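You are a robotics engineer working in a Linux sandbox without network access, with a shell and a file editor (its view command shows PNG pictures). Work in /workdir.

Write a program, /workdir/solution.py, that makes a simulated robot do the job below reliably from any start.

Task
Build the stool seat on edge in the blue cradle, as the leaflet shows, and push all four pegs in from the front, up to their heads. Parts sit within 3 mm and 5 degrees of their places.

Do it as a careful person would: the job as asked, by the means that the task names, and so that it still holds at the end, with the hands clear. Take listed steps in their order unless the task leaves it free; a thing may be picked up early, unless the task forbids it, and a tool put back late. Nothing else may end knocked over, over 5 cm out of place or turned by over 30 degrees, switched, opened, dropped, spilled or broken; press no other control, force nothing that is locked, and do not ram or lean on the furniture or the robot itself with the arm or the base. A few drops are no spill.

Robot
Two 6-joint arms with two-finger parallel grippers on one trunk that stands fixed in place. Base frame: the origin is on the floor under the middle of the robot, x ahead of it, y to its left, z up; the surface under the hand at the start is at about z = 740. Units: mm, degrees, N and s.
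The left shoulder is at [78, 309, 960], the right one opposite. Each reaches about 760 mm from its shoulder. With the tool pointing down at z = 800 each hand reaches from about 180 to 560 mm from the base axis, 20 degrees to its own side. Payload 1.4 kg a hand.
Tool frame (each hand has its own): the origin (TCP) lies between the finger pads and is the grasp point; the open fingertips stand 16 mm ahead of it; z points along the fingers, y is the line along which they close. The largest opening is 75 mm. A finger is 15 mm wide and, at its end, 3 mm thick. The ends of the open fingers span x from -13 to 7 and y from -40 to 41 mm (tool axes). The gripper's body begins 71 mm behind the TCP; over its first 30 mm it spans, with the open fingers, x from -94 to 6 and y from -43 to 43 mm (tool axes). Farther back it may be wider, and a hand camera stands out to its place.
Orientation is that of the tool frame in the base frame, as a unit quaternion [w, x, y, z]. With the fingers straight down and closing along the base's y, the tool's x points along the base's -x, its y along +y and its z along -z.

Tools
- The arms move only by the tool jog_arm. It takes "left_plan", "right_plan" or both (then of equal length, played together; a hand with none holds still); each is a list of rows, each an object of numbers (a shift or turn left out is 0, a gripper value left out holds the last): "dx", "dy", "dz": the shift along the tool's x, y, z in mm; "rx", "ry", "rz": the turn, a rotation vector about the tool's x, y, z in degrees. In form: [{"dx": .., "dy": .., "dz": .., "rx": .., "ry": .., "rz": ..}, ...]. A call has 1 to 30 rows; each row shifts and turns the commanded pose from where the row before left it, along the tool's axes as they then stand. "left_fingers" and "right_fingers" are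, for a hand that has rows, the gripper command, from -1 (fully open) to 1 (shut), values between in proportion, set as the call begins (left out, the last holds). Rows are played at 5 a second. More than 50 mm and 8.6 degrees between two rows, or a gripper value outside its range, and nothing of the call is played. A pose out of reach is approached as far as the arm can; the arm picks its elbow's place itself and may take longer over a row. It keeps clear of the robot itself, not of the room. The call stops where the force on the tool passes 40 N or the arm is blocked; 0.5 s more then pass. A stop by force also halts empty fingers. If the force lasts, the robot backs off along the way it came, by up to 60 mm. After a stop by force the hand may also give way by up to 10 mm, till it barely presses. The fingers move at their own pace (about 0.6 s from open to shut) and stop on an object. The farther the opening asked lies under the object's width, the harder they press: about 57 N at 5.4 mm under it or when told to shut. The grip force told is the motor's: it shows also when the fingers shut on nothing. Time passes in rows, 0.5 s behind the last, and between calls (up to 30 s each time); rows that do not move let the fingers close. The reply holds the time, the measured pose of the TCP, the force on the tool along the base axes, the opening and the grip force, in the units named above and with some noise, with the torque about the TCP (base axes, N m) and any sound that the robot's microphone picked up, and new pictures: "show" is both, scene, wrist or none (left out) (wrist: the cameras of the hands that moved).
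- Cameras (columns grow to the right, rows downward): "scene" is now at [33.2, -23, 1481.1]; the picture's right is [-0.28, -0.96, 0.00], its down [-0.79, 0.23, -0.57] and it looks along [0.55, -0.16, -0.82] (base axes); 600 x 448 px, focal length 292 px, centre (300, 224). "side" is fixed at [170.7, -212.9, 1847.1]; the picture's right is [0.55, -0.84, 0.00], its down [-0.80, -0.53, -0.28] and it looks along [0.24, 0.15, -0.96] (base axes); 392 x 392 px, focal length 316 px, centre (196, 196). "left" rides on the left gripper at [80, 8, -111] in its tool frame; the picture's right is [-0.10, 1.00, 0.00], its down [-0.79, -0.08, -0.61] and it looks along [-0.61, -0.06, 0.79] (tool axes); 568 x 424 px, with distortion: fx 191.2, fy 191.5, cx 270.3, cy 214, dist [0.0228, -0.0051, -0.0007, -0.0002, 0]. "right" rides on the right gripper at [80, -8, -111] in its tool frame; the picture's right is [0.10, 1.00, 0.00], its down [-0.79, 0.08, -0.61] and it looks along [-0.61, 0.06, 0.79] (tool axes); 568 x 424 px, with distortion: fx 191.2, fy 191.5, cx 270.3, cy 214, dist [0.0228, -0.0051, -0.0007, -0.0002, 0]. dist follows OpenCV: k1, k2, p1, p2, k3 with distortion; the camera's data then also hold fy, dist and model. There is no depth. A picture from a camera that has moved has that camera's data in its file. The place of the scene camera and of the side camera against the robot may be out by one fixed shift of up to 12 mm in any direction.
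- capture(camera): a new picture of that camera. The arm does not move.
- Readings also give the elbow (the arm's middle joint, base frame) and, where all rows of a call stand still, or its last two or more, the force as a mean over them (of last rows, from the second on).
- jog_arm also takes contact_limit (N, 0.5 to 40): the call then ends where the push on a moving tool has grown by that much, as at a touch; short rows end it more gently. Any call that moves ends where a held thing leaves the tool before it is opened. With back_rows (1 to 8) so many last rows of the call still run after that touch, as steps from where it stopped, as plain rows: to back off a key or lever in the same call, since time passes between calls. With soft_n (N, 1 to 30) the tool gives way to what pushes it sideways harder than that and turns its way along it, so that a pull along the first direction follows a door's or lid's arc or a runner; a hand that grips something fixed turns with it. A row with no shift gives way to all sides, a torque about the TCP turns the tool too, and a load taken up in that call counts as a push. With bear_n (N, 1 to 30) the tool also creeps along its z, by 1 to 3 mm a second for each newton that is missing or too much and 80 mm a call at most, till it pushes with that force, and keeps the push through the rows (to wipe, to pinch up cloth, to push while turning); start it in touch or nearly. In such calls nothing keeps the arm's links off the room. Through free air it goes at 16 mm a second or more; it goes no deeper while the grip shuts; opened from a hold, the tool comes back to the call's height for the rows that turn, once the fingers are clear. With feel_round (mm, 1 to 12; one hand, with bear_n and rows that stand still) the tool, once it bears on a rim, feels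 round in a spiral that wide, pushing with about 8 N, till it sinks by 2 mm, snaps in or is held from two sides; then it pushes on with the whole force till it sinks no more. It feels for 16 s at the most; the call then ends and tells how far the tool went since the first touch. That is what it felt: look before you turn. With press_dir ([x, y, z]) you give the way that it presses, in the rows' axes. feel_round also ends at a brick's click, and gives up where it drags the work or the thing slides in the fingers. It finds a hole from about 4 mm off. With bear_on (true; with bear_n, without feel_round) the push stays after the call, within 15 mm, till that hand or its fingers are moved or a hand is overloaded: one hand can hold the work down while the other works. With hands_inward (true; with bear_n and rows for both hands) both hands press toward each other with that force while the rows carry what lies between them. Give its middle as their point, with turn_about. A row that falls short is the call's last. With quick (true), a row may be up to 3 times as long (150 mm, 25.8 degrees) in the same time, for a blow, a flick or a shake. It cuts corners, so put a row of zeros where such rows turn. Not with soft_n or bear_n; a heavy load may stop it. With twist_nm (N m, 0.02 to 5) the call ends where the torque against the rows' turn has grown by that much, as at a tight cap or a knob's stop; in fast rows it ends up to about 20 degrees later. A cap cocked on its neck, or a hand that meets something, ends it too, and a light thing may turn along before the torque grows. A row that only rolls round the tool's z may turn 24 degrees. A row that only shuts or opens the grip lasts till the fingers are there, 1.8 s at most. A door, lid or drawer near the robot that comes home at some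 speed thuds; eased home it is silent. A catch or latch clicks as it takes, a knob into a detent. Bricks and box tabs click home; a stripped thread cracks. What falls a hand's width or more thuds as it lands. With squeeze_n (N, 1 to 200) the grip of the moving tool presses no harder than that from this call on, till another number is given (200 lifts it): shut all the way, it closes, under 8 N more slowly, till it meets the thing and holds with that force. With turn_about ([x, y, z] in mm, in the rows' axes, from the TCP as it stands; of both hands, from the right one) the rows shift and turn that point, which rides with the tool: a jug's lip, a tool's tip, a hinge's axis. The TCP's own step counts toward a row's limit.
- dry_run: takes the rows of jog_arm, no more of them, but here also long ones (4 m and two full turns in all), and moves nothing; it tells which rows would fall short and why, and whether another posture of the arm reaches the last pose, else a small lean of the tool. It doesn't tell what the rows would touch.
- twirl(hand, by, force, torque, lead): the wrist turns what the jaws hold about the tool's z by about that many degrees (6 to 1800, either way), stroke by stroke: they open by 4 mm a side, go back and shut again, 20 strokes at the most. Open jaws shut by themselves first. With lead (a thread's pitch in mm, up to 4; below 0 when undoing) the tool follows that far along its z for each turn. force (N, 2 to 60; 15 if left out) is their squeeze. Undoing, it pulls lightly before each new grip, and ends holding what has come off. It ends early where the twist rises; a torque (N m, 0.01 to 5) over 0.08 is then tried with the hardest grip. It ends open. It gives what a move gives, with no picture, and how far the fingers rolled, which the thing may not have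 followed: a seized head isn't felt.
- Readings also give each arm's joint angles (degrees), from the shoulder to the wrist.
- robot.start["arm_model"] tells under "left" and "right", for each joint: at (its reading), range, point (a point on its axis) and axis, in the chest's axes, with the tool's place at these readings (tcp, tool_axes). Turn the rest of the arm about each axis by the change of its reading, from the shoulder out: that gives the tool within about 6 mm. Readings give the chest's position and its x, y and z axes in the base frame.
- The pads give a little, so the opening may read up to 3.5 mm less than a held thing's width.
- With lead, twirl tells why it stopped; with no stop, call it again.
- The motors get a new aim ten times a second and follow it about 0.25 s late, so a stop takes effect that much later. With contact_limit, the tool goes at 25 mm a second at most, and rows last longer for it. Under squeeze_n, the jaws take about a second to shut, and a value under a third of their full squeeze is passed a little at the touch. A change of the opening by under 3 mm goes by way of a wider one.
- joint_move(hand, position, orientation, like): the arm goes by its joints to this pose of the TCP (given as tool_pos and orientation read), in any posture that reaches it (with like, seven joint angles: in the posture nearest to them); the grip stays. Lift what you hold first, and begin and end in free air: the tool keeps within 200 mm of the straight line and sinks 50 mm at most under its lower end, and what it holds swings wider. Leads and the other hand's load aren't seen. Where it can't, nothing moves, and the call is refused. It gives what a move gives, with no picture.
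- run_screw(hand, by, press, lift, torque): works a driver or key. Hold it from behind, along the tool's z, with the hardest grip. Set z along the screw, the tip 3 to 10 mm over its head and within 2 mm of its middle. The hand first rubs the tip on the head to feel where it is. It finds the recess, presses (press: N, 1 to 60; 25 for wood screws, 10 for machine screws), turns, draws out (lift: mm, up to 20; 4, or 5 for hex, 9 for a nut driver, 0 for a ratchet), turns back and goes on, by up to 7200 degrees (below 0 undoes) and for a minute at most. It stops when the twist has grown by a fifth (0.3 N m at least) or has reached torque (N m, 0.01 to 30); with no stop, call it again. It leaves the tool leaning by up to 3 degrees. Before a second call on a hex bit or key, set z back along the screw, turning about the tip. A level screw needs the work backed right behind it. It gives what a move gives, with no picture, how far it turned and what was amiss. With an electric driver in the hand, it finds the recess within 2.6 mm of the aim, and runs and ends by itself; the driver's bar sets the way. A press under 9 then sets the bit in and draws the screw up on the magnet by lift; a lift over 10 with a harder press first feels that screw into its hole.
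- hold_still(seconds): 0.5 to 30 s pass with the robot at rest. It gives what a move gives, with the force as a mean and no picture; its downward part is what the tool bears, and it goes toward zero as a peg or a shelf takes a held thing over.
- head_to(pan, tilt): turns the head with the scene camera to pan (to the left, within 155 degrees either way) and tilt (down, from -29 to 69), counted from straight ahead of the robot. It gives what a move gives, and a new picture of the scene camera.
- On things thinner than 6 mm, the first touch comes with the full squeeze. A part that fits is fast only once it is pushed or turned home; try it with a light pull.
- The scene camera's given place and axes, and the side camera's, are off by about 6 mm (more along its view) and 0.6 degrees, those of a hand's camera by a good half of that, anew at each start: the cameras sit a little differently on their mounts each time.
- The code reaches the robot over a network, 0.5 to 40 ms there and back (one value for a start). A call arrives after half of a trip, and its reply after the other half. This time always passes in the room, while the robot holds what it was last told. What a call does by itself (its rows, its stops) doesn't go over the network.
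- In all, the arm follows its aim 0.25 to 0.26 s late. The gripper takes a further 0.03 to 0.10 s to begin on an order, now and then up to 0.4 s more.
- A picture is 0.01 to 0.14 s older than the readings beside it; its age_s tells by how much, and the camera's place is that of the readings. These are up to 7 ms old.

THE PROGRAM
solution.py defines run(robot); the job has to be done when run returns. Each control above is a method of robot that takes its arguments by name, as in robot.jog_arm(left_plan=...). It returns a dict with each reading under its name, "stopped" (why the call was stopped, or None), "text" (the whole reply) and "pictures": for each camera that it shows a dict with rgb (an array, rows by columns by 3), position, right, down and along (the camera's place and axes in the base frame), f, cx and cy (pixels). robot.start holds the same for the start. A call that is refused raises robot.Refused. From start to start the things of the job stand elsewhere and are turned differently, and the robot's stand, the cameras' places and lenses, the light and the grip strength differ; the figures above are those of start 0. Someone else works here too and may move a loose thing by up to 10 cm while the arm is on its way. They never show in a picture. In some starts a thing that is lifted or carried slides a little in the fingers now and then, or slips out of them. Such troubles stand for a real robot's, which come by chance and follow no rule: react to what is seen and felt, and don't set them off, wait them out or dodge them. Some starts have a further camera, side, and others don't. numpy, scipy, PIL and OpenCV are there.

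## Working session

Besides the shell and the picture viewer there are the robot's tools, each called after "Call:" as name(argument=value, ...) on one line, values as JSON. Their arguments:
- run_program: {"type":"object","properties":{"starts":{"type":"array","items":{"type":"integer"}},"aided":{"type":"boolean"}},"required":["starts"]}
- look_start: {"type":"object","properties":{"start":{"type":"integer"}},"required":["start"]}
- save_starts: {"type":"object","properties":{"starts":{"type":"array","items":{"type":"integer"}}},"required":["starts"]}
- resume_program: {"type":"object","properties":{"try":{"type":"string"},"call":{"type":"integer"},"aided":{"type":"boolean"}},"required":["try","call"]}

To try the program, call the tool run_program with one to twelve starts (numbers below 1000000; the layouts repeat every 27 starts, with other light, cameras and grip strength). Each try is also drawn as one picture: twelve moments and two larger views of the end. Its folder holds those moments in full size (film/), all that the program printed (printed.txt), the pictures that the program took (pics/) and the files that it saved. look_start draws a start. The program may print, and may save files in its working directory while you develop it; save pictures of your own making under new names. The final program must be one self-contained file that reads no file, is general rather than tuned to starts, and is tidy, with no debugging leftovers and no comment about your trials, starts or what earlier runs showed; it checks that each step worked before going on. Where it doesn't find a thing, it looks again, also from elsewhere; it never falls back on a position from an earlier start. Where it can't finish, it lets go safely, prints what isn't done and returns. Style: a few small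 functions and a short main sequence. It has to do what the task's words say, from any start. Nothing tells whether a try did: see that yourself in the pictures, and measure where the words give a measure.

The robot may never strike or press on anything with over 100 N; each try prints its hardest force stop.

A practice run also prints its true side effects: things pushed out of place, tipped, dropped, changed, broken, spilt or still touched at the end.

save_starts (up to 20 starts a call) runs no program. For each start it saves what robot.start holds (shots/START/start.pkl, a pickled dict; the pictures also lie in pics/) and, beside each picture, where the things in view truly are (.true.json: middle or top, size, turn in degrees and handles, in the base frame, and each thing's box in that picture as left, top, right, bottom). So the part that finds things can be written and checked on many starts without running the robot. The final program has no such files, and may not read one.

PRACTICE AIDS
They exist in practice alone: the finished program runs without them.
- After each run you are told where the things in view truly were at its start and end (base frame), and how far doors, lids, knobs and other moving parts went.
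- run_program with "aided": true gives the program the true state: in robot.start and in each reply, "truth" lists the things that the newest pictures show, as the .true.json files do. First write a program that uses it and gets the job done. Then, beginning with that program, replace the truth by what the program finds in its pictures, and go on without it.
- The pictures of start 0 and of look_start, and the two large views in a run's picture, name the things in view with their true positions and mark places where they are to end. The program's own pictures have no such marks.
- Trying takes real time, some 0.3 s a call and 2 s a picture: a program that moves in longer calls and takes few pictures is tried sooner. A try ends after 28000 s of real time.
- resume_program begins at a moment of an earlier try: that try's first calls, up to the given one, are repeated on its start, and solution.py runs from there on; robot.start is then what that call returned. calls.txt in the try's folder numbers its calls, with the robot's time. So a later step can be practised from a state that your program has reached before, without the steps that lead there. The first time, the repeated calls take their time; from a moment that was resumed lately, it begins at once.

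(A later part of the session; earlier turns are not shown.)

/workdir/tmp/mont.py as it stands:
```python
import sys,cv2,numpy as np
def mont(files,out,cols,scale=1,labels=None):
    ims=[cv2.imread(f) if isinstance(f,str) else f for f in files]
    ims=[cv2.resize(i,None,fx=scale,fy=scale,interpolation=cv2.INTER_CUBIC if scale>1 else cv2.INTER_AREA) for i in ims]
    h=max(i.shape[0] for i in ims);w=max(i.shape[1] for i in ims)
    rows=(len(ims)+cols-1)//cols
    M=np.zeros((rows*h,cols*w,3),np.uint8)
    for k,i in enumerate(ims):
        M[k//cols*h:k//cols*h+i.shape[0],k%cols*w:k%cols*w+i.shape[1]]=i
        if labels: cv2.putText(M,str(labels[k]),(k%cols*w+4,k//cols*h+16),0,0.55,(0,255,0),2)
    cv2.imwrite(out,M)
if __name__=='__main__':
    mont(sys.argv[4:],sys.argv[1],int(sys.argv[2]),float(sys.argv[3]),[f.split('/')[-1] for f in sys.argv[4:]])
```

View /workdir/tmp/m.png

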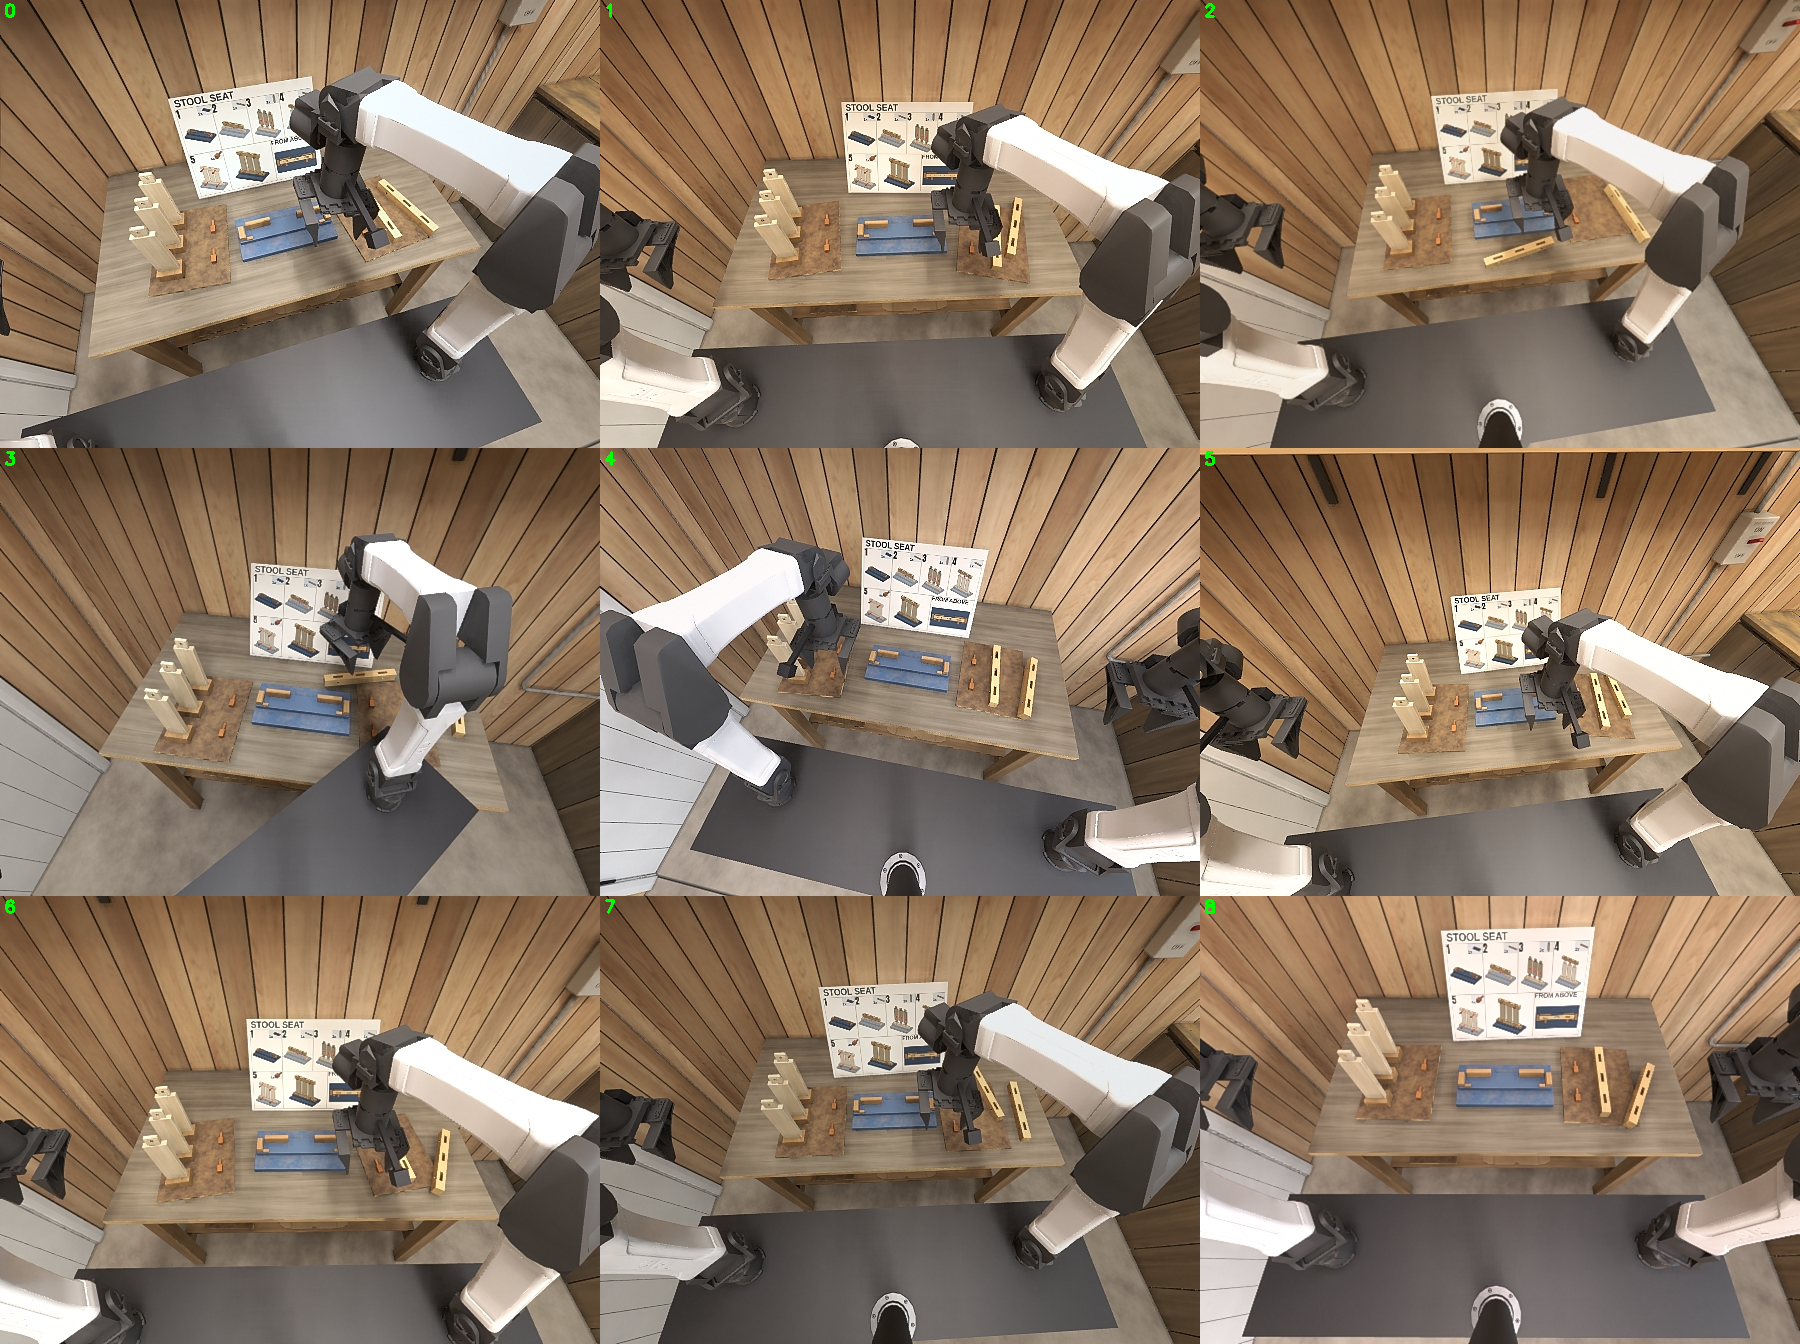

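View /workdir/tmp/a.png

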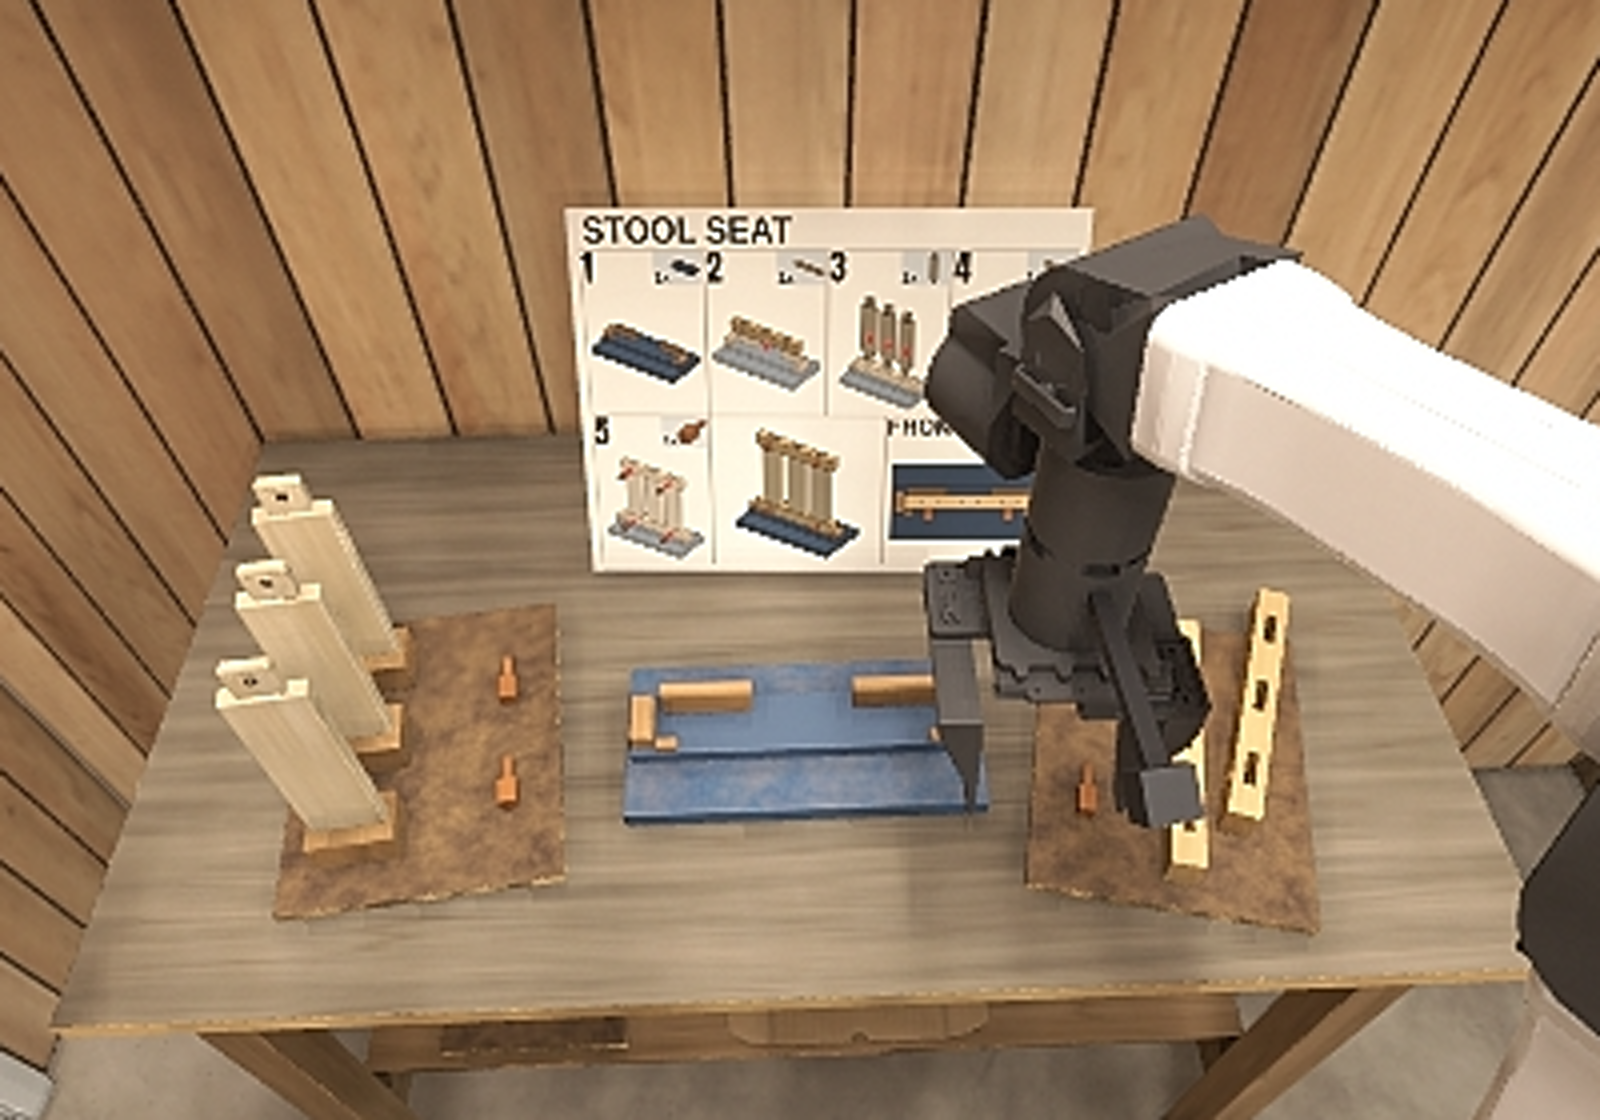

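```bash
cd /workdir; python3 - <<'E'
import sys; sys.path.insert(0,'tmp')
from mont import *
import pickle
ims=[cv2.imread(f'shots/{i}/pics/000_scene.png')[60:330,80:520] for i in range(9,27)]
mont(ims,'tmp/m.png',4,1,list(range(9,27)))
for i in range(27):
    d=pickle.load(open(f'shots/{i}/start.pkl','rb'))
    print(i,d['left_tool_pos'],d['right_tool_pos'],d['left_orientation'],d['right_orientation'],d['head pan, tilt'],d['chest position'],d['chest axes'][0],list(d['pictures']), d['pictures']['scene']['f'],d['pictures']['scene']['rgb'].shape,d['pictures']['left']['f'],d['pictures']['left']['rgb'].shape)
E
```

```text
0 [287.4, 431.0, 995.6] [285.7, -171.4, 1025.7] [-0.001, -0.005, 1.0, 0.001] [0.003, -0.006, 1.0, 0.01] [-16.2, 54.9] [0.2, 0.0, 960.0] [1.0, -0.0004, 0.0] ['scene', 'right', 'left', 'side'] 291.9 (448, 600, 3) 191.2 (424, 568, 3)
1 [252.2, 474.6, 997.9] [305.9, -132.1, 999.3] [0.005, -0.007, 1.0, 0.003] [0.004, -0.007, 1.0, 0.012] [-2.2, 54.4] [0.1, -0.1, 959.9] [1.0, -0.0004, 0.0] ['scene', 'right', 'left', 'side'] 272.5 (448, 600, 3) 191.2 (424, 568, 3)
2 [279.4, 440.2, 1020.2] [307.1, -133.2, 998.8] [-0.005, -0.006, 1.0, 0.003] [0.007, -0.009, 1.0, 0.002] [-7.0, 58.0] [-0.0, -0.1, 960.0] [1.0, -0.0004, 0.0] ['scene', 'right', 'left', 'side'] 257.6 (448, 600, 3) 191.2 (424, 568, 3)
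3 [308.3, 304.0, 993.5] [275.3, -424.9, 997.4] [0.007, 0.003, 1.0, 0.004] [0.004, 0.005, 1.0, -0.004] [-37.1, 50.9] [-0.0, -0.0, 960.1] [1.0, 0.0, 0.0] ['scene', 'right', 'left', 'side'] 285.3 (448, 600, 3) 191.2 (424, 568, 3)
4 [314.9, 245.3, 997.7] [296.8, -401.8, 994.2] [0.007, 0.004, 1.0, 0.01] [-0.017, 0.008, 1.0, -0.003] [10.0, 57.8] [-0.0, 0.1, 959.9] [1.0, 0.0, 0.0] ['scene', 'right', 'left', 'side'] 250.6 (448, 600, 3) 191.2 (424, 568, 3)
5 [288.4, 429.0, 994.8] [292.3, -160.1, 997.1] [-0.007, -0.008, 1.0, 0.008] [0.002, -0.005, 1.0, 0.01] [-7.1, 49.4] [-0.1, -0.2, 960.0] [1.0, -0.0004, 0.0] ['scene', 'right', 'left', 'side'] 237.6 (448, 600, 3) 191.2 (424, 568, 3)
6 [253.1, 479.0, 996.0] [305.7, -137.0, 998.4] [-0.003, -0.006, 1.0, 0.004] [0.008, -0.007, 1.0, 0.004] [-0.6, 51.0] [-0.1, -0.1, 960.0] [1.0, -0.0004, 0.0] ['scene', 'right', 'left', 'side'] 274.5 (448, 600, 3) 191.2 (424, 568, 3)
7 [250.5, 471.8, 996.8] [305.7, -130.5, 998.2] [0.003, -0.007, 1.0, 0.001] [0.002, -0.01, 1.0, 0.009] [-2.9, 58.2] [-0.0, -0.1, 960.0] [1.0, -0.0004, 0.0] ['scene', 'right', 'left', 'side'] 248.0 (448, 600, 3) 191.2 (424, 568, 3)
8 [249.1, 478.2, 1014.6] [273.7, -441.6, 995.8] [-0.008, -0.008, 1.0, 0.001] [-0.005, 0.008, 1.0, 0.008] [-0.1, 62.8] [-0.2, 0.0, 959.9] [1.0, -0.0004, 0.0] ['scene', 'right', 'left', 'side'] 284.2 (448, 600, 3) 191.2 (424, 568, 3)
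9 [260.6, 460.7, 995.4] [264.3, -465.5, 994.1] [-0.016, -0.008, 1.0, -0.001] [-0.004, 0.008, 1.0, 0.0] [-0.1, 58.1] [-0.2, -0.1, 960.0] [1.0, -0.0004, 0.0] ['scene', 'right', 'left', 'side'] 270.3 (448, 600, 3) 191.2 (424, 568, 3)
10 [272.8, 453.4, 995.9] [254.3, -473.1, 995.7] [-0.004, -0.005, 1.0, -0.003] [-0.01, 0.007, 1.0, -0.002] [5.7, 51.4] [-0.1, -0.0, 960.2] [1.0, -0.0004, 0.0] ['scene', 'right', 'left', 'side'] 231.8 (448, 600, 3) 191.2 (424, 568, 3)
11 [229.5, 496.8, 992.9] [288.9, -422.8, 994.8] [-0.011, -0.005, 1.0, 0.004] [-0.005, 0.009, 1.0, 0.004] [0.4, 56.5] [-0.1, 0.1, 960.1] [1.0, -0.0004, 0.0] ['scene', 'right', 'left', 'side'] 269.9 (448, 600, 3) 191.2 (424, 568, 3)
12 [252.8, 468.0, 994.0] [306.2, -128.9, 998.5] [-0.01, -0.008, 1.0, -0.009] [0.002, -0.006, 1.0, 0.012] [-4.7, 47.9] [0.0, -0.1, 960.0] [1.0, -0.0004, 0.0] ['scene', 'right', 'left', 'side'] 295.1 (448, 600, 3) 191.2 (424, 568, 3)
13 [252.7, 477.0, 994.9] [309.5, -122.7, 998.3] [-0.008, -0.008, 1.0, 0.006] [0.003, -0.009, 1.0, 0.01] [-7.0, 60.9] [-0.1, -0.1, 960.0] [1.0, -0.0004, 0.0] ['scene', 'right', 'left', 'side'] 300.9 (448, 600, 3) 191.2 (424, 568, 3)
14 [261.4, 468.5, 996.2] [262.3, -87.7, 998.2] [-0.002, -0.006, 1.0, 0.0] [0.01, -0.005, 1.0, -0.002] [-7.5, 58.2] [-0.1, -0.0, 959.9] [1.0, 0.0, 0.0] ['scene', 'right', 'left', 'side'] 272.9 (448, 600, 3) 191.2 (424, 568, 3)
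15 [227.9, 497.8, 994.3] [291.3, -419.2, 994.4] [0.002, -0.006, 1.0, -0.003] [-0.011, 0.005, 1.0, -0.004] [3.0, 57.9] [0.1, -0.1, 960.1] [1.0, 0.0, 0.0] ['scene', 'right', 'left', 'side'] 300.0 (448, 600, 3) 191.2 (424, 568, 3)
16 [266.9, 453.4, 1023.2] [256.4, -468.9, 995.7] [-0.005, -0.005, 1.0, -0.003] [-0.012, 0.006, 1.0, -0.002] [-4.0, 57.8] [-0.1, -0.0, 959.7] [1.0, -0.0004, 0.0] ['scene', 'right', 'left', 'side'] 229.5 (448, 600, 3) 191.2 (424, 568, 3)
17 [253.7, 474.0, 995.3] [273.8, -447.2, 1019.2] [-0.005, -0.007, 1.0, -0.002] [-0.002, 0.008, 1.0, 0.006] [-5.9, 59.3] [0.1, -0.1, 960.1] [1.0, -0.0004, 0.0] ['scene', 'right', 'left', 'side'] 295.2 (448, 600, 3) 191.2 (424, 568, 3)
18 [253.3, 471.9, 1021.0] [268.4, -452.8, 995.1] [-0.013, -0.006, 1.0, -0.001] [-0.01, 0.009, 1.0, -0.005] [2.4, 56.5] [0.0, 0.0, 959.9] [1.0, 0.0, 0.0] ['scene', 'right', 'left', 'side'] 305.8 (448, 600, 3) 191.2 (424, 568, 3)
19 [271.1, 448.0, 996.3] [250.1, -476.1, 996.3] [-0.009, -0.007, 1.0, 0.003] [-0.01, 0.006, 1.0, -0.003] [-17.6, 62.6] [0.1, -0.1, 960.0] [1.0, -0.0004, 0.0] ['scene', 'right', 'left', 'side'] 244.2 (448, 600, 3) 191.2 (424, 568, 3)
20 [251.4, 470.9, 996.2] [305.1, -134.1, 998.6] [-0.012, -0.005, 1.0, -0.004] [0.003, -0.005, 1.0, 0.008] [-0.8, 53.9] [-0.1, -0.1, 959.8] [1.0, -0.0004, 0.0] ['scene', 'right', 'left', 'side'] 246.5 (448, 600, 3) 191.2 (424, 568, 3)
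21 [218.0, 507.3, 996.0] [290.7, -410.4, 995.4] [-0.012, -0.007, 1.0, 0.001] [-0.017, 0.008, 1.0, -0.002] [13.0, 50.1] [0.0, -0.1, 960.0] [1.0, -0.0004, 0.0] ['scene', 'right', 'left', 'side'] 239.1 (448, 600, 3) 191.2 (424, 568, 3)
22 [233.0, 496.4, 995.0] [285.3, -425.8, 994.7] [-0.011, -0.007, 1.0, 0.001] [-0.009, 0.009, 1.0, 0.004] [10.6, 54.7] [-0.0, 0.1, 960.1] [1.0, -0.0004, 0.0] ['scene', 'right', 'left', 'side'] 227.8 (448, 600, 3) 191.2 (424, 568, 3)
23 [250.4, 472.6, 996.3] [269.8, -81.0, 1033.0] [-0.008, -0.005, 1.0, -0.008] [0.028, -0.005, 0.999, 0.019] [-1.9, 56.1] [0.0, -0.0, 959.9] [1.0, -0.0004, 0.0] ['scene', 'right', 'left', 'side'] 270.6 (448, 600, 3) 191.2 (424, 568, 3)
24 [255.8, 472.7, 994.2] [304.8, -135.3, 999.1] [-0.007, -0.007, 1.0, 0.001] [0.006, -0.007, 1.0, 0.007] [-5.0, 60.3] [0.1, 0.2, 960.2] [1.0, -0.0004, 0.0] ['scene', 'right', 'left', 'side'] 247.0 (448, 600, 3) 191.2 (424, 568, 3)
25 [256.0, 473.8, 994.8] [310.6, -123.7, 997.6] [-0.008, -0.005, 1.0, 0.004] [0.005, -0.007, 1.0, 0.002] [-0.5, 53.1] [0.1, 0.0, 960.2] [1.0, -0.0004, 0.0] ['scene', 'right', 'left', 'side'] 227.1 (448, 600, 3) 191.2 (424, 568, 3)
26 [220.4, 504.7, 996.8] [290.2, -412.5, 995.4] [-0.004, -0.007, 1.0, 0.008] [-0.016, 0.008, 1.0, -0.004] [9.9, 65.9] [-0.0, 0.1, 960.0] [1.0, -0.0004, 0.0] ['scene', 'right', 'left', 'side'] 224.9 (448, 600, 3) 191.2 (424, 568, 3)
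```

View /workdir/tmp/m.png

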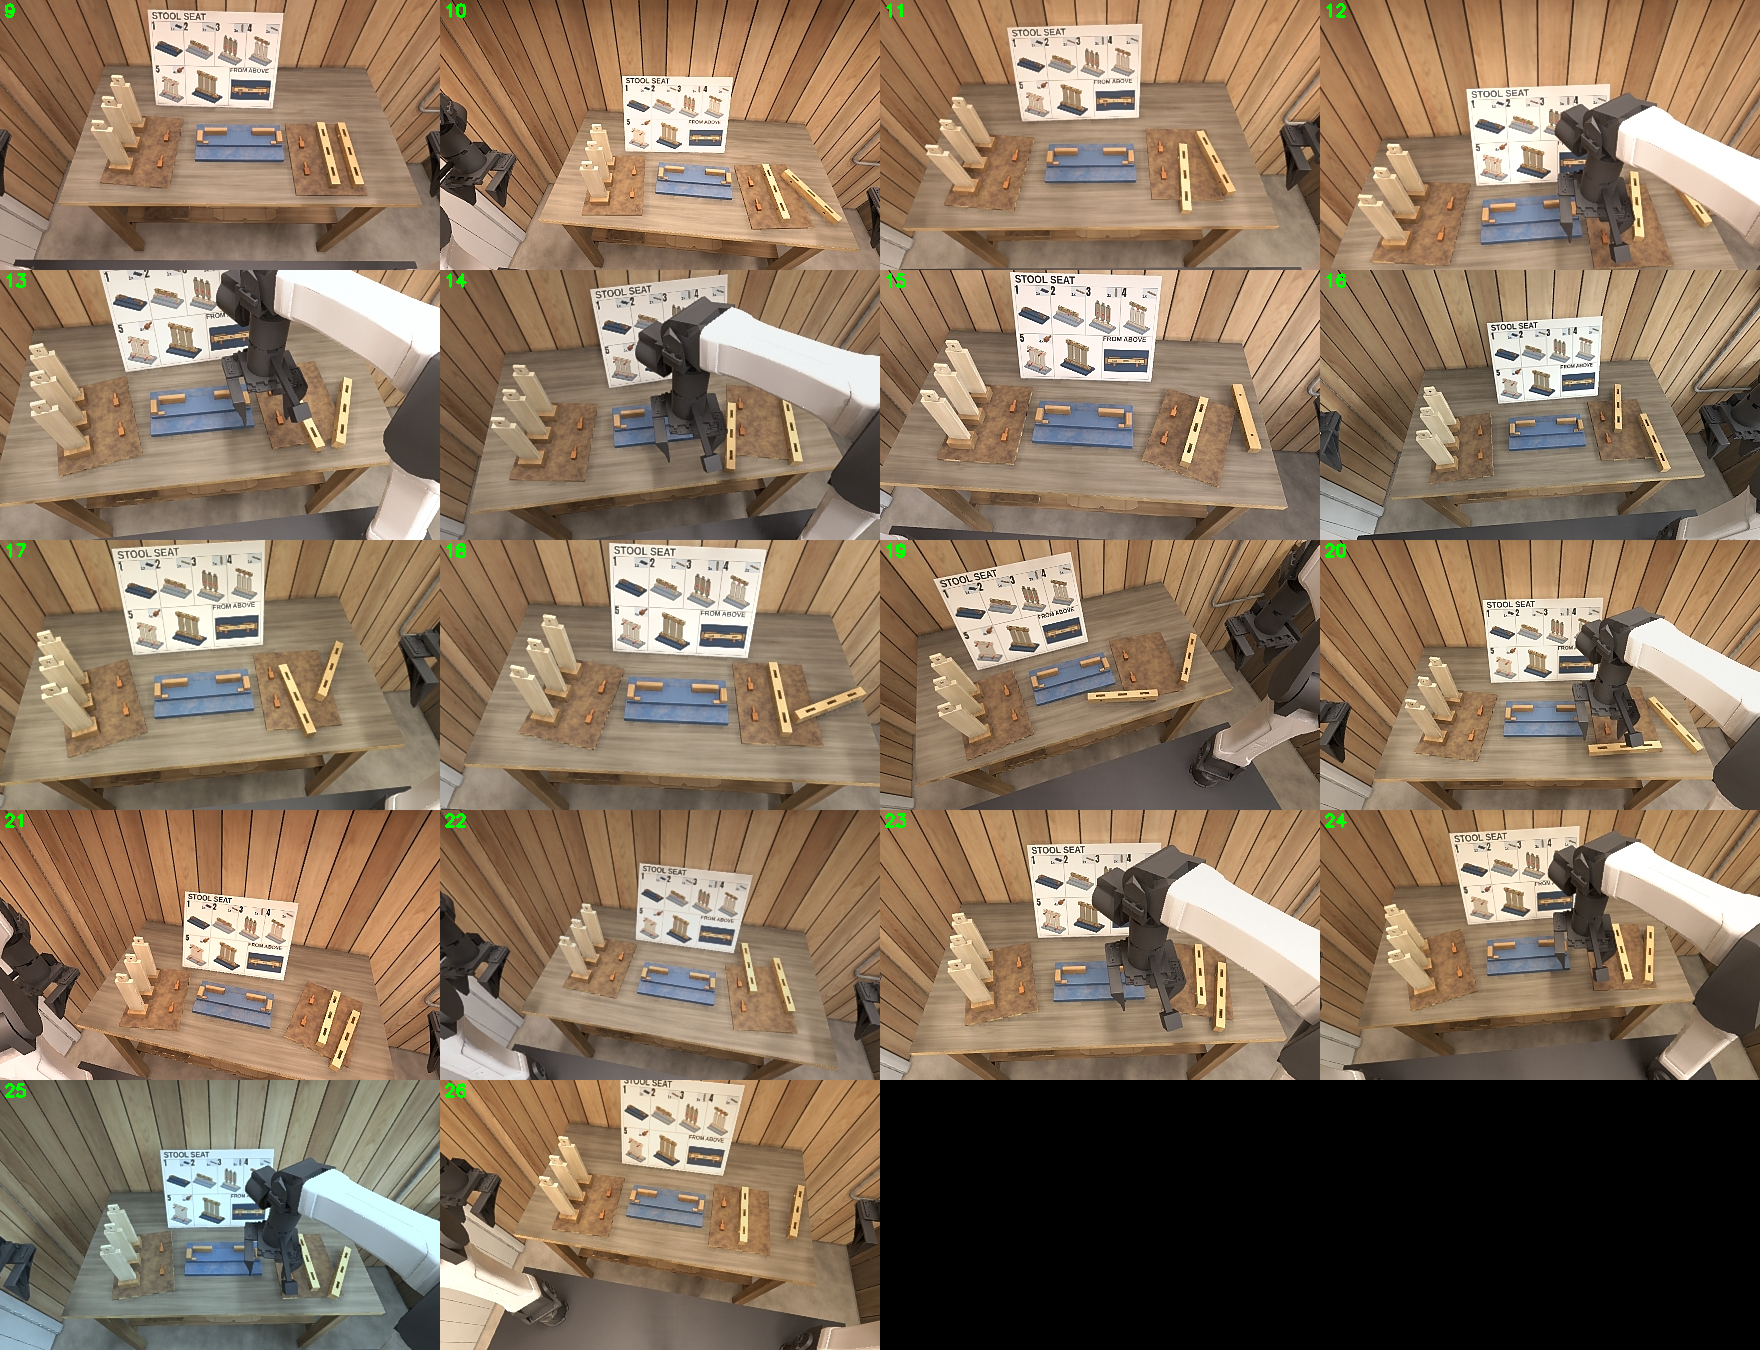

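```bash
cd /workdir; python3 - <<'E'
import json
for i in [15,3,19,18,9]:
    for t in json.load(open(f'shots/{i}/pics/000_scene.true.json'))['things']:
        if 'rail' in t['name'] or 'cradle' in t['name'] or 'leaf' in t['name']: print(i,t)
E
cat > solution.py <<'E'
import numpy as np, os, pickle, time
from scipy.spatial.transform import Rotation as Rot
def Rq(q): return Rot.from_quat([q[1],q[2],q[3],q[0]]).as_matrix()
def frame(z,y):
    z=np.array(z,float);z/=np.linalg.norm(z);y=np.array(y,float);y-=z*(y@z);y/=np.linalg.norm(y)
    return np.column_stack([np.cross(y,z),y,z])
def tilt(deg,yaw=0):
    return Rot.from_euler('z',yaw,degrees=True).as_matrix()@frame([np.sin(np.radians(deg)),0,-np.cos(np.radians(deg))],[0,1,0])
class Arm:
    def __init__(s,robot,h):
        s.r=robot;s.h=h;s.p=np.array(robot.start[h+'_tool_pos']);s.R=Rq(robot.start[h+'_orientation'])
    def rows(s,p,R,step=35,ang=7):
        p=np.array(p,float)
        rv=Rot.from_matrix(s.R.T@R).as_rotvec()
        n=int(max(1,np.ceil(np.linalg.norm(p-s.p)/step),np.ceil(np.degrees(np.linalg.norm(rv))/ang)))
        out=[]
        for i in range(n):
            Ri=s.R@Rot.from_rotvec(rv*i/n).as_matrix()
            d=Ri.T@(p-s.p)/n;r=np.degrees(rv/n)
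            out.append(dict(dx=d[0],dy=d[1],dz=d[2],rx=r[0],ry=r[1],rz=r[2]))
        return out
    def go(s,p,R,**k):
        rows=s.rows(p,R)+[{}]
        o=s.r.jog_arm(**{s.h+'_plan':rows},**k)
        s.p=np.array(p,float);s.R=R
        e=Rot.from_matrix(Rq(o[s.h+'_orientation'])@R.T).as_rotvec(degrees=True)
        print(s.h,np.round(p),'err',np.round(np.array(o[s.h+'_tool_pos'])-p,1),np.round(e,1),o['stopped'],o[s.h+'_joint angles'],o[s.h+'_ft_force'])
        return o
def run(robot):
    print(os.getcwd(),os.listdir('.'),os.path.exists('/workdir/shots'),[a for a in dir(robot) if a[0]!='_'])
    print(robot.start.get('truth'))
    L=Arm(robot,'left');R=Arm(robot,'right')
    o=R.go([400,-100,960],tilt(60),show='wrist');print(o['text'],o.keys())
    R.go([560,-60,900],tilt(100),show='wrist')
    R.go([650,-60,900],tilt(110),show='wrist')
    R.go([650,-60,960],tilt(110),show='wrist')
    R.go([520,-60,900],tilt(40),show='wrist')
    R.go([470,-60,850],tilt(40),show='wrist')
    R.go([440,-60,810],tilt(70),show='wrist')
    R.go([530,-60,850],tilt(10),show='wrist')
    R.go([480,-270,850],tilt(20),show='wrist')
    R.go([460,-270,790],tilt(20),show='wrist')
    R.go([510,-375,820],tilt(0),show='wrist')
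    L.go([330,280,1000],tilt(60),show='wrist')
    L.go([390,286,950],tilt(80),show='wrist')
    L.go([390,286,850],tilt(60),show='wrist')
    L.go([390,286,790],tilt(60),show='wrist')
E
```

```text
15 {'name': 'mortised rail', 'centre': [497.0, -232.0, 764.0], 'size': [230.0, 24.0, 30.0], 'yaw': -19.0, 'tilt': 0, 'foot_top_z': [749.0, 779.0], 'box': [379, 186, 408, 258]}
15 {'name': 'mortised rail', 'centre': [563.0, -388.0, 752.0], 'size': [230.0, 24.0, 30.0], 'yaw': 2.0, 'tilt': 90, 'foot_top_z': [740.0, 764.0], 'box': [430, 174, 461, 243]}
3 {'name': 'mortised rail', 'centre': [116.0, -720.0, 755.0], 'size': [230.0, 24.0, 30.0], 'yaw': -52.0, 'tilt': 0, 'foot_top_z': [740.0, 770.0], 'box': [451, 268, 465, 291]}
3 {'name': 'mortised rail', 'centre': [355.0, -548.0, 764.0], 'size': [230.0, 24.0, 30.0], 'yaw': -120.0, 'tilt': 0, 'foot_top_z': [749.0, 779.0], 'box': [323, 221, 397, 239]}
3 {'name': 'seat cradle', 'centre': [380.0, -337.0, 770.0], 'size': [280.0, 140.0, 60.0], 'yaw': -135.0, 'tilt': 0, 'foot_top_z': [740.0, 800.0], 'box': [251, 235, 351, 288]}
3 {'name': 'seat leaflet', 'centre': [585.0, -542.0, 873.0], 'size': [420.0, 193.0, 265.0], 'yaw': -135.0, 'tilt': 0, 'foot_top_z': [740.0, 1005.0], 'box': [250, 115, 385, 220]}
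19 {'name': 'mortised rail', 'centre': [375.0, -211.0, 763.0], 'size': [230.0, 24.0, 30.0], 'yaw': 73.0, 'tilt': 4, 'foot_top_z': [740.0, 786.0], 'box': [288, 209, 358, 223]}
19 {'name': 'mortised rail', 'centre': [451.0, -494.0, 760.0], 'size': [230.0, 24.0, 30.0], 'yaw': -37.0, 'tilt': 4, 'foot_top_z': [740.0, 781.0], 'box': [378, 153, 397, 206]}
18 {'name': 'mortised rail', 'centre': [521.0, -300.0, 764.0], 'size': [230.0, 24.0, 30.0], 'yaw': 1.0, 'tilt': 0, 'foot_top_z': [749.0, 779.0], 'box': [406, 182, 432, 257]}
18 {'name': 'mortised rail', 'centre': [506.0, -437.0, 762.0], 'size': [230.0, 24.0, 30.0], 'yaw': -64.0, 'tilt': 4, 'foot_top_z': [740.0, 784.0], 'box': [430, 207, 506, 244]}
9 {'name': 'mortised rail', 'centre': [507.0, -342.0, 764.0], 'size': [230.0, 24.0, 30.0], 'yaw': 0.0, 'tilt': 0, 'foot_top_z': [749.0, 779.0], 'box': [395, 182, 420, 249]}
9 {'name': 'mortised rail', 'centre': [507.0, -410.0, 764.0], 'size': [230.0, 24.0, 30.0], 'yaw': 0.0, 'tilt': 0, 'foot_top_z': [749.0, 779.0], 'box': [414, 182, 444, 249]}
```

Call:
run_program(starts=[9], aided=true)

```text
start 9: the program ran to its end; ended at 27 s after 15 calls; force stops 0; side effects: none; picture: runs/004_start9/film.png
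truly, at the start (base frame, mm): seat slat middle [460.0, 286.0, 859.0], turned -95.0 degrees; seat slat middle [540.0, 279.0, 859.0], turned -95.0 degrees; seat slat middle [619.0, 273.0, 859.0], turned -95.0 degrees; mortised rail middle [507.0, -342.0, 764.0], turned 0.0 degrees; square peg middle [481.0, 174.0, 756.0], turned -95.0 degrees; square peg middle [458.0, -272.0, 756.0], turned -90.0 degrees; mortised rail middle [507.0, -410.0, 764.0], turned 0.0 degrees; square peg middle [580.0, 165.0, 756.0], turned -95.0 degrees; square peg middle [558.0, -272.0, 756.0], turned -90.0 degrees; parts board middle [507.0, -337.0, 744.0], turned -90.0 degrees; parts board middle [536.0, 235.0, 759.0], turned -95.0 degrees
truly, at the end (base frame, mm): seat slat middle [460.0, 286.0, 859.0], turned -95.0 degrees; seat slat middle [540.0, 279.0, 859.0], turned -95.0 degrees; seat slat middle [619.0, 273.0, 859.0], turned -95.0 degrees; mortised rail middle [507.0, -342.0, 764.0], turned 0.0 degrees; square peg middle [481.0, 174.0, 756.0], turned -95.0 degrees; square peg middle [458.0, -272.0, 756.0], turned -90.0 degrees; mortised rail middle [507.0, -410.0, 764.0], turned 0.0 degrees; square peg middle [580.0, 165.0, 756.0], turned -95.0 degrees; square peg middle [558.0, -272.0, 756.0], turned -90.0 degrees; parts board middle [507.0, -337.0, 744.0], turned -90.0 degrees; parts board middle [536.0, 235.0, 759.0], turned -95.0 degrees; seat cradle middle [557.0, -70.0, 770.0], turned -90.0 degrees
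0.1
right_joint angles: [42.0, -4.0, 0.0, 128.3, 4.2, 124.2, 23.6]
right_elbow: [63.8, -298.9, 1221.1]
right joints allow a turn about the tool's z of: [90.0, -150.0]
chest position: [-0.2, -0.1, 960.0]
chest axes: [[1.0, 0.0, 0.0], [0.0, 1.0, 0.0], [0.0, 0.0, 1.0]]
head pan, tilt: [-0.1, 58.1] dict_keys(['stopped', 'text', 't', 'left_tool_pos', 'left_orientation', 'left_ft_force', 'left_torque', 'left_width', 'left_gripper_force', 'left_joint angles', 'left_elbow', 'right_tool_pos', 'right_orientation', 'right_ft_force', 'right_torque', 'right_width', 'right_gripper_force', 'right_joint angles', 'right_elbow', "right joints allow a turn about the tool's z of", 'chest position', 'chest axes', 'head pan, tilt', 'truth', 'pictures'])
right [560 -60 900] err [-8.3  3.  -5.7] [-0.5  4.4 -0.5] None [37.2, 47.8, 0.0, 118.8, -83.7, 127.3, -4.8] [-4.3, -1.8, 4.1]
right [650 -60 900] err [-53.    1.1   4.5] [ 0.4  8.6 -0.6] None [33.6, 54.8, 0.0, 107.6, -86.3, 123.5, -7.4] [-4.7, -2.1, 5.4]
right [650 -60 960] err [-48.4   4.3  -3.6] [ 1.   6.9 -0.2] None [33.5, 47.4, 0.0, 107.6, -80.6, 122.9, -7.5] [-1.2, 1.1, -3.0]
right [520 -60 900] err [-49.   -0.2  26.7] [-0.6  5.4  0.4] None [34.4, 27.6, 0.0, 85.6, 37.4, 109.0, 28.8] [-7.7, -6.4, -2.8]
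right [470 -60 850] err [-58.1   0.4  16.9] [-1.5  9.9  0.5] None [38.5, 24.6, 0.0, 102.4, 29.1, 109.0, 33.4] [7.0, 6.1, -0.1]
right [440 -60 810] err [-58.    5.5  34.1] [1.2 8.2 0.4] None [51.0, 18.4, 0.0, 138.5, -27.0, 132.4, 30.8] [1.1, 0.7, 3.7]
right [530 -60 850] err [-48.7   5.3  27.7] [ 0.1  4.5 -0.7] None [28.6, 63.9, 0.0, 29.7, 81.7, 92.6, 29.2] [-12.1, -5.4, -2.4]
right [ 480 -270  850] err [-58.   -2.9  23.8] [-1.2  9.4 -1.3] None [4.7, 23.4, 0.0, 99.9, 46.4, 92.3, 5.5] [8.0, 1.4, 0.6]
right [ 460 -270  790] err [-66.7  -3.2  29.3] [-1.3  9.3 -0.8] None [5.0, 23.0, 0.0, 114.3, 32.1, 92.3, 5.3] [5.4, 0.8, 0.3]
right [ 510 -375  820] err [-55.6   1.5  29.6] [-0.6  5.  -0.8] None [-9.1, 48.5, 0.0, 66.6, 69.8, 91.3, -8.2] [-10.8, 2.0, -0.8]
left [ 330  280 1000] err [-2.9 -1.7 -1.6] [ 0.5  1.8 -1.1] None [7.9, -44.3, 0.0, 144.9, 21.3, 96.0, 3.0] [3.1, 1.6, 4.8]
left [390 286 950] err [-1.4 -4.3 -5.1] [-0.8  1.6  0.4] None [6.0, -24.2, 0.0, 168.6, -42.6, 96.1, 2.0] [-1.4, -2.3, 3.6]
left [390 286 850] err [-3.3 -0.6  1.9] [ 0.7 -1.1  0.4] None [4.7, -2.2, 0.0, 165.3, -44.0, 94.8, 2.0] [-6.9, -2.3, 1.6]
left [390 286 790] err [-1.5 -0.8 -0.4] [0.7 0.9 0.2] None [4.6, 23.3, 0.0, 165.6, -67.8, 94.6, 2.0] [1.4, -2.2, 5.3]
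```

```bash
cd /workdir; ls runs/004_start9 runs/004_start9/pics; head -c 600 runs/004_start9/printed.txt; echo; cat runs/004_start9/calls.txt | cut -c1-200 | head -5; python3 tmp/mont.py tmp/m.png 3 1 $(ls runs/004_start9/pics/0*_right.png | tail -n +2 ) $(ls runs/004_start9/pics/0*_left.png | tail -n 4)
```

```text
runs/004_start9:
calls.txt
film
film.png
pics
printed.txt
solution.py

runs/004_start9/pics:
000_left.json
000_left.png
000_right.json
000_right.png
000_scene.json
000_scene.png
000_side.json
000_side.png
001_right.json
001_right.png
002_right.json
002_right.png
003_right.json
003_right.png
005_right.json
005_right.png
006_right.json
006_right.png
007_right.json
007_right.png
009_right.json
009_right.png
010_right.json
010_right.png
011_right.json
011_right.png
013_right.json
013_right.png
014_right.json
014_right.png
015_left.json
015_left.png
017_left.json
017_left.png
018_left.json
018_left.png
019_left.json
019_left.png
/workdir/runs/004_start9 ['.link', 'solution.py', 'printed.txt', 'pics'] True ['Refused', 'start']
[{'name': 'seat slat', 'centre': [460.0, 286.0, 859.0], 'size': [54.0, 14.0, 218.0], 'yaw': -95.0, 'tilt': 0, 'foot_top_z': [750.0, 968.0]}, {'name': 'seat slat', 'centre': [540.0, 279.0, 859.0], 'size': [54.0, 14.0, 218.0], 'yaw': -95.0, 'tilt': 0, 'foot_top_z': [750.0, 968.0]}, {'name': 'seat slat', 'centre': [619.0, 273.0, 859.0], 'size': [54.0, 14.0, 218.0], 'yaw': -95.0, 'tilt': 0, 'foot_top_z': [750.0, 968.0]}, {'name': 'mortised rail', 'centre': [507.0, -342.0, 764.0], 'size': [230.0, 24.0
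1 3.1 s jog_arm
2 4.9 s jog_arm
3 5.8 s jog_arm
4 6.9 s jog_arm
5 9.9 s jog_arm
```

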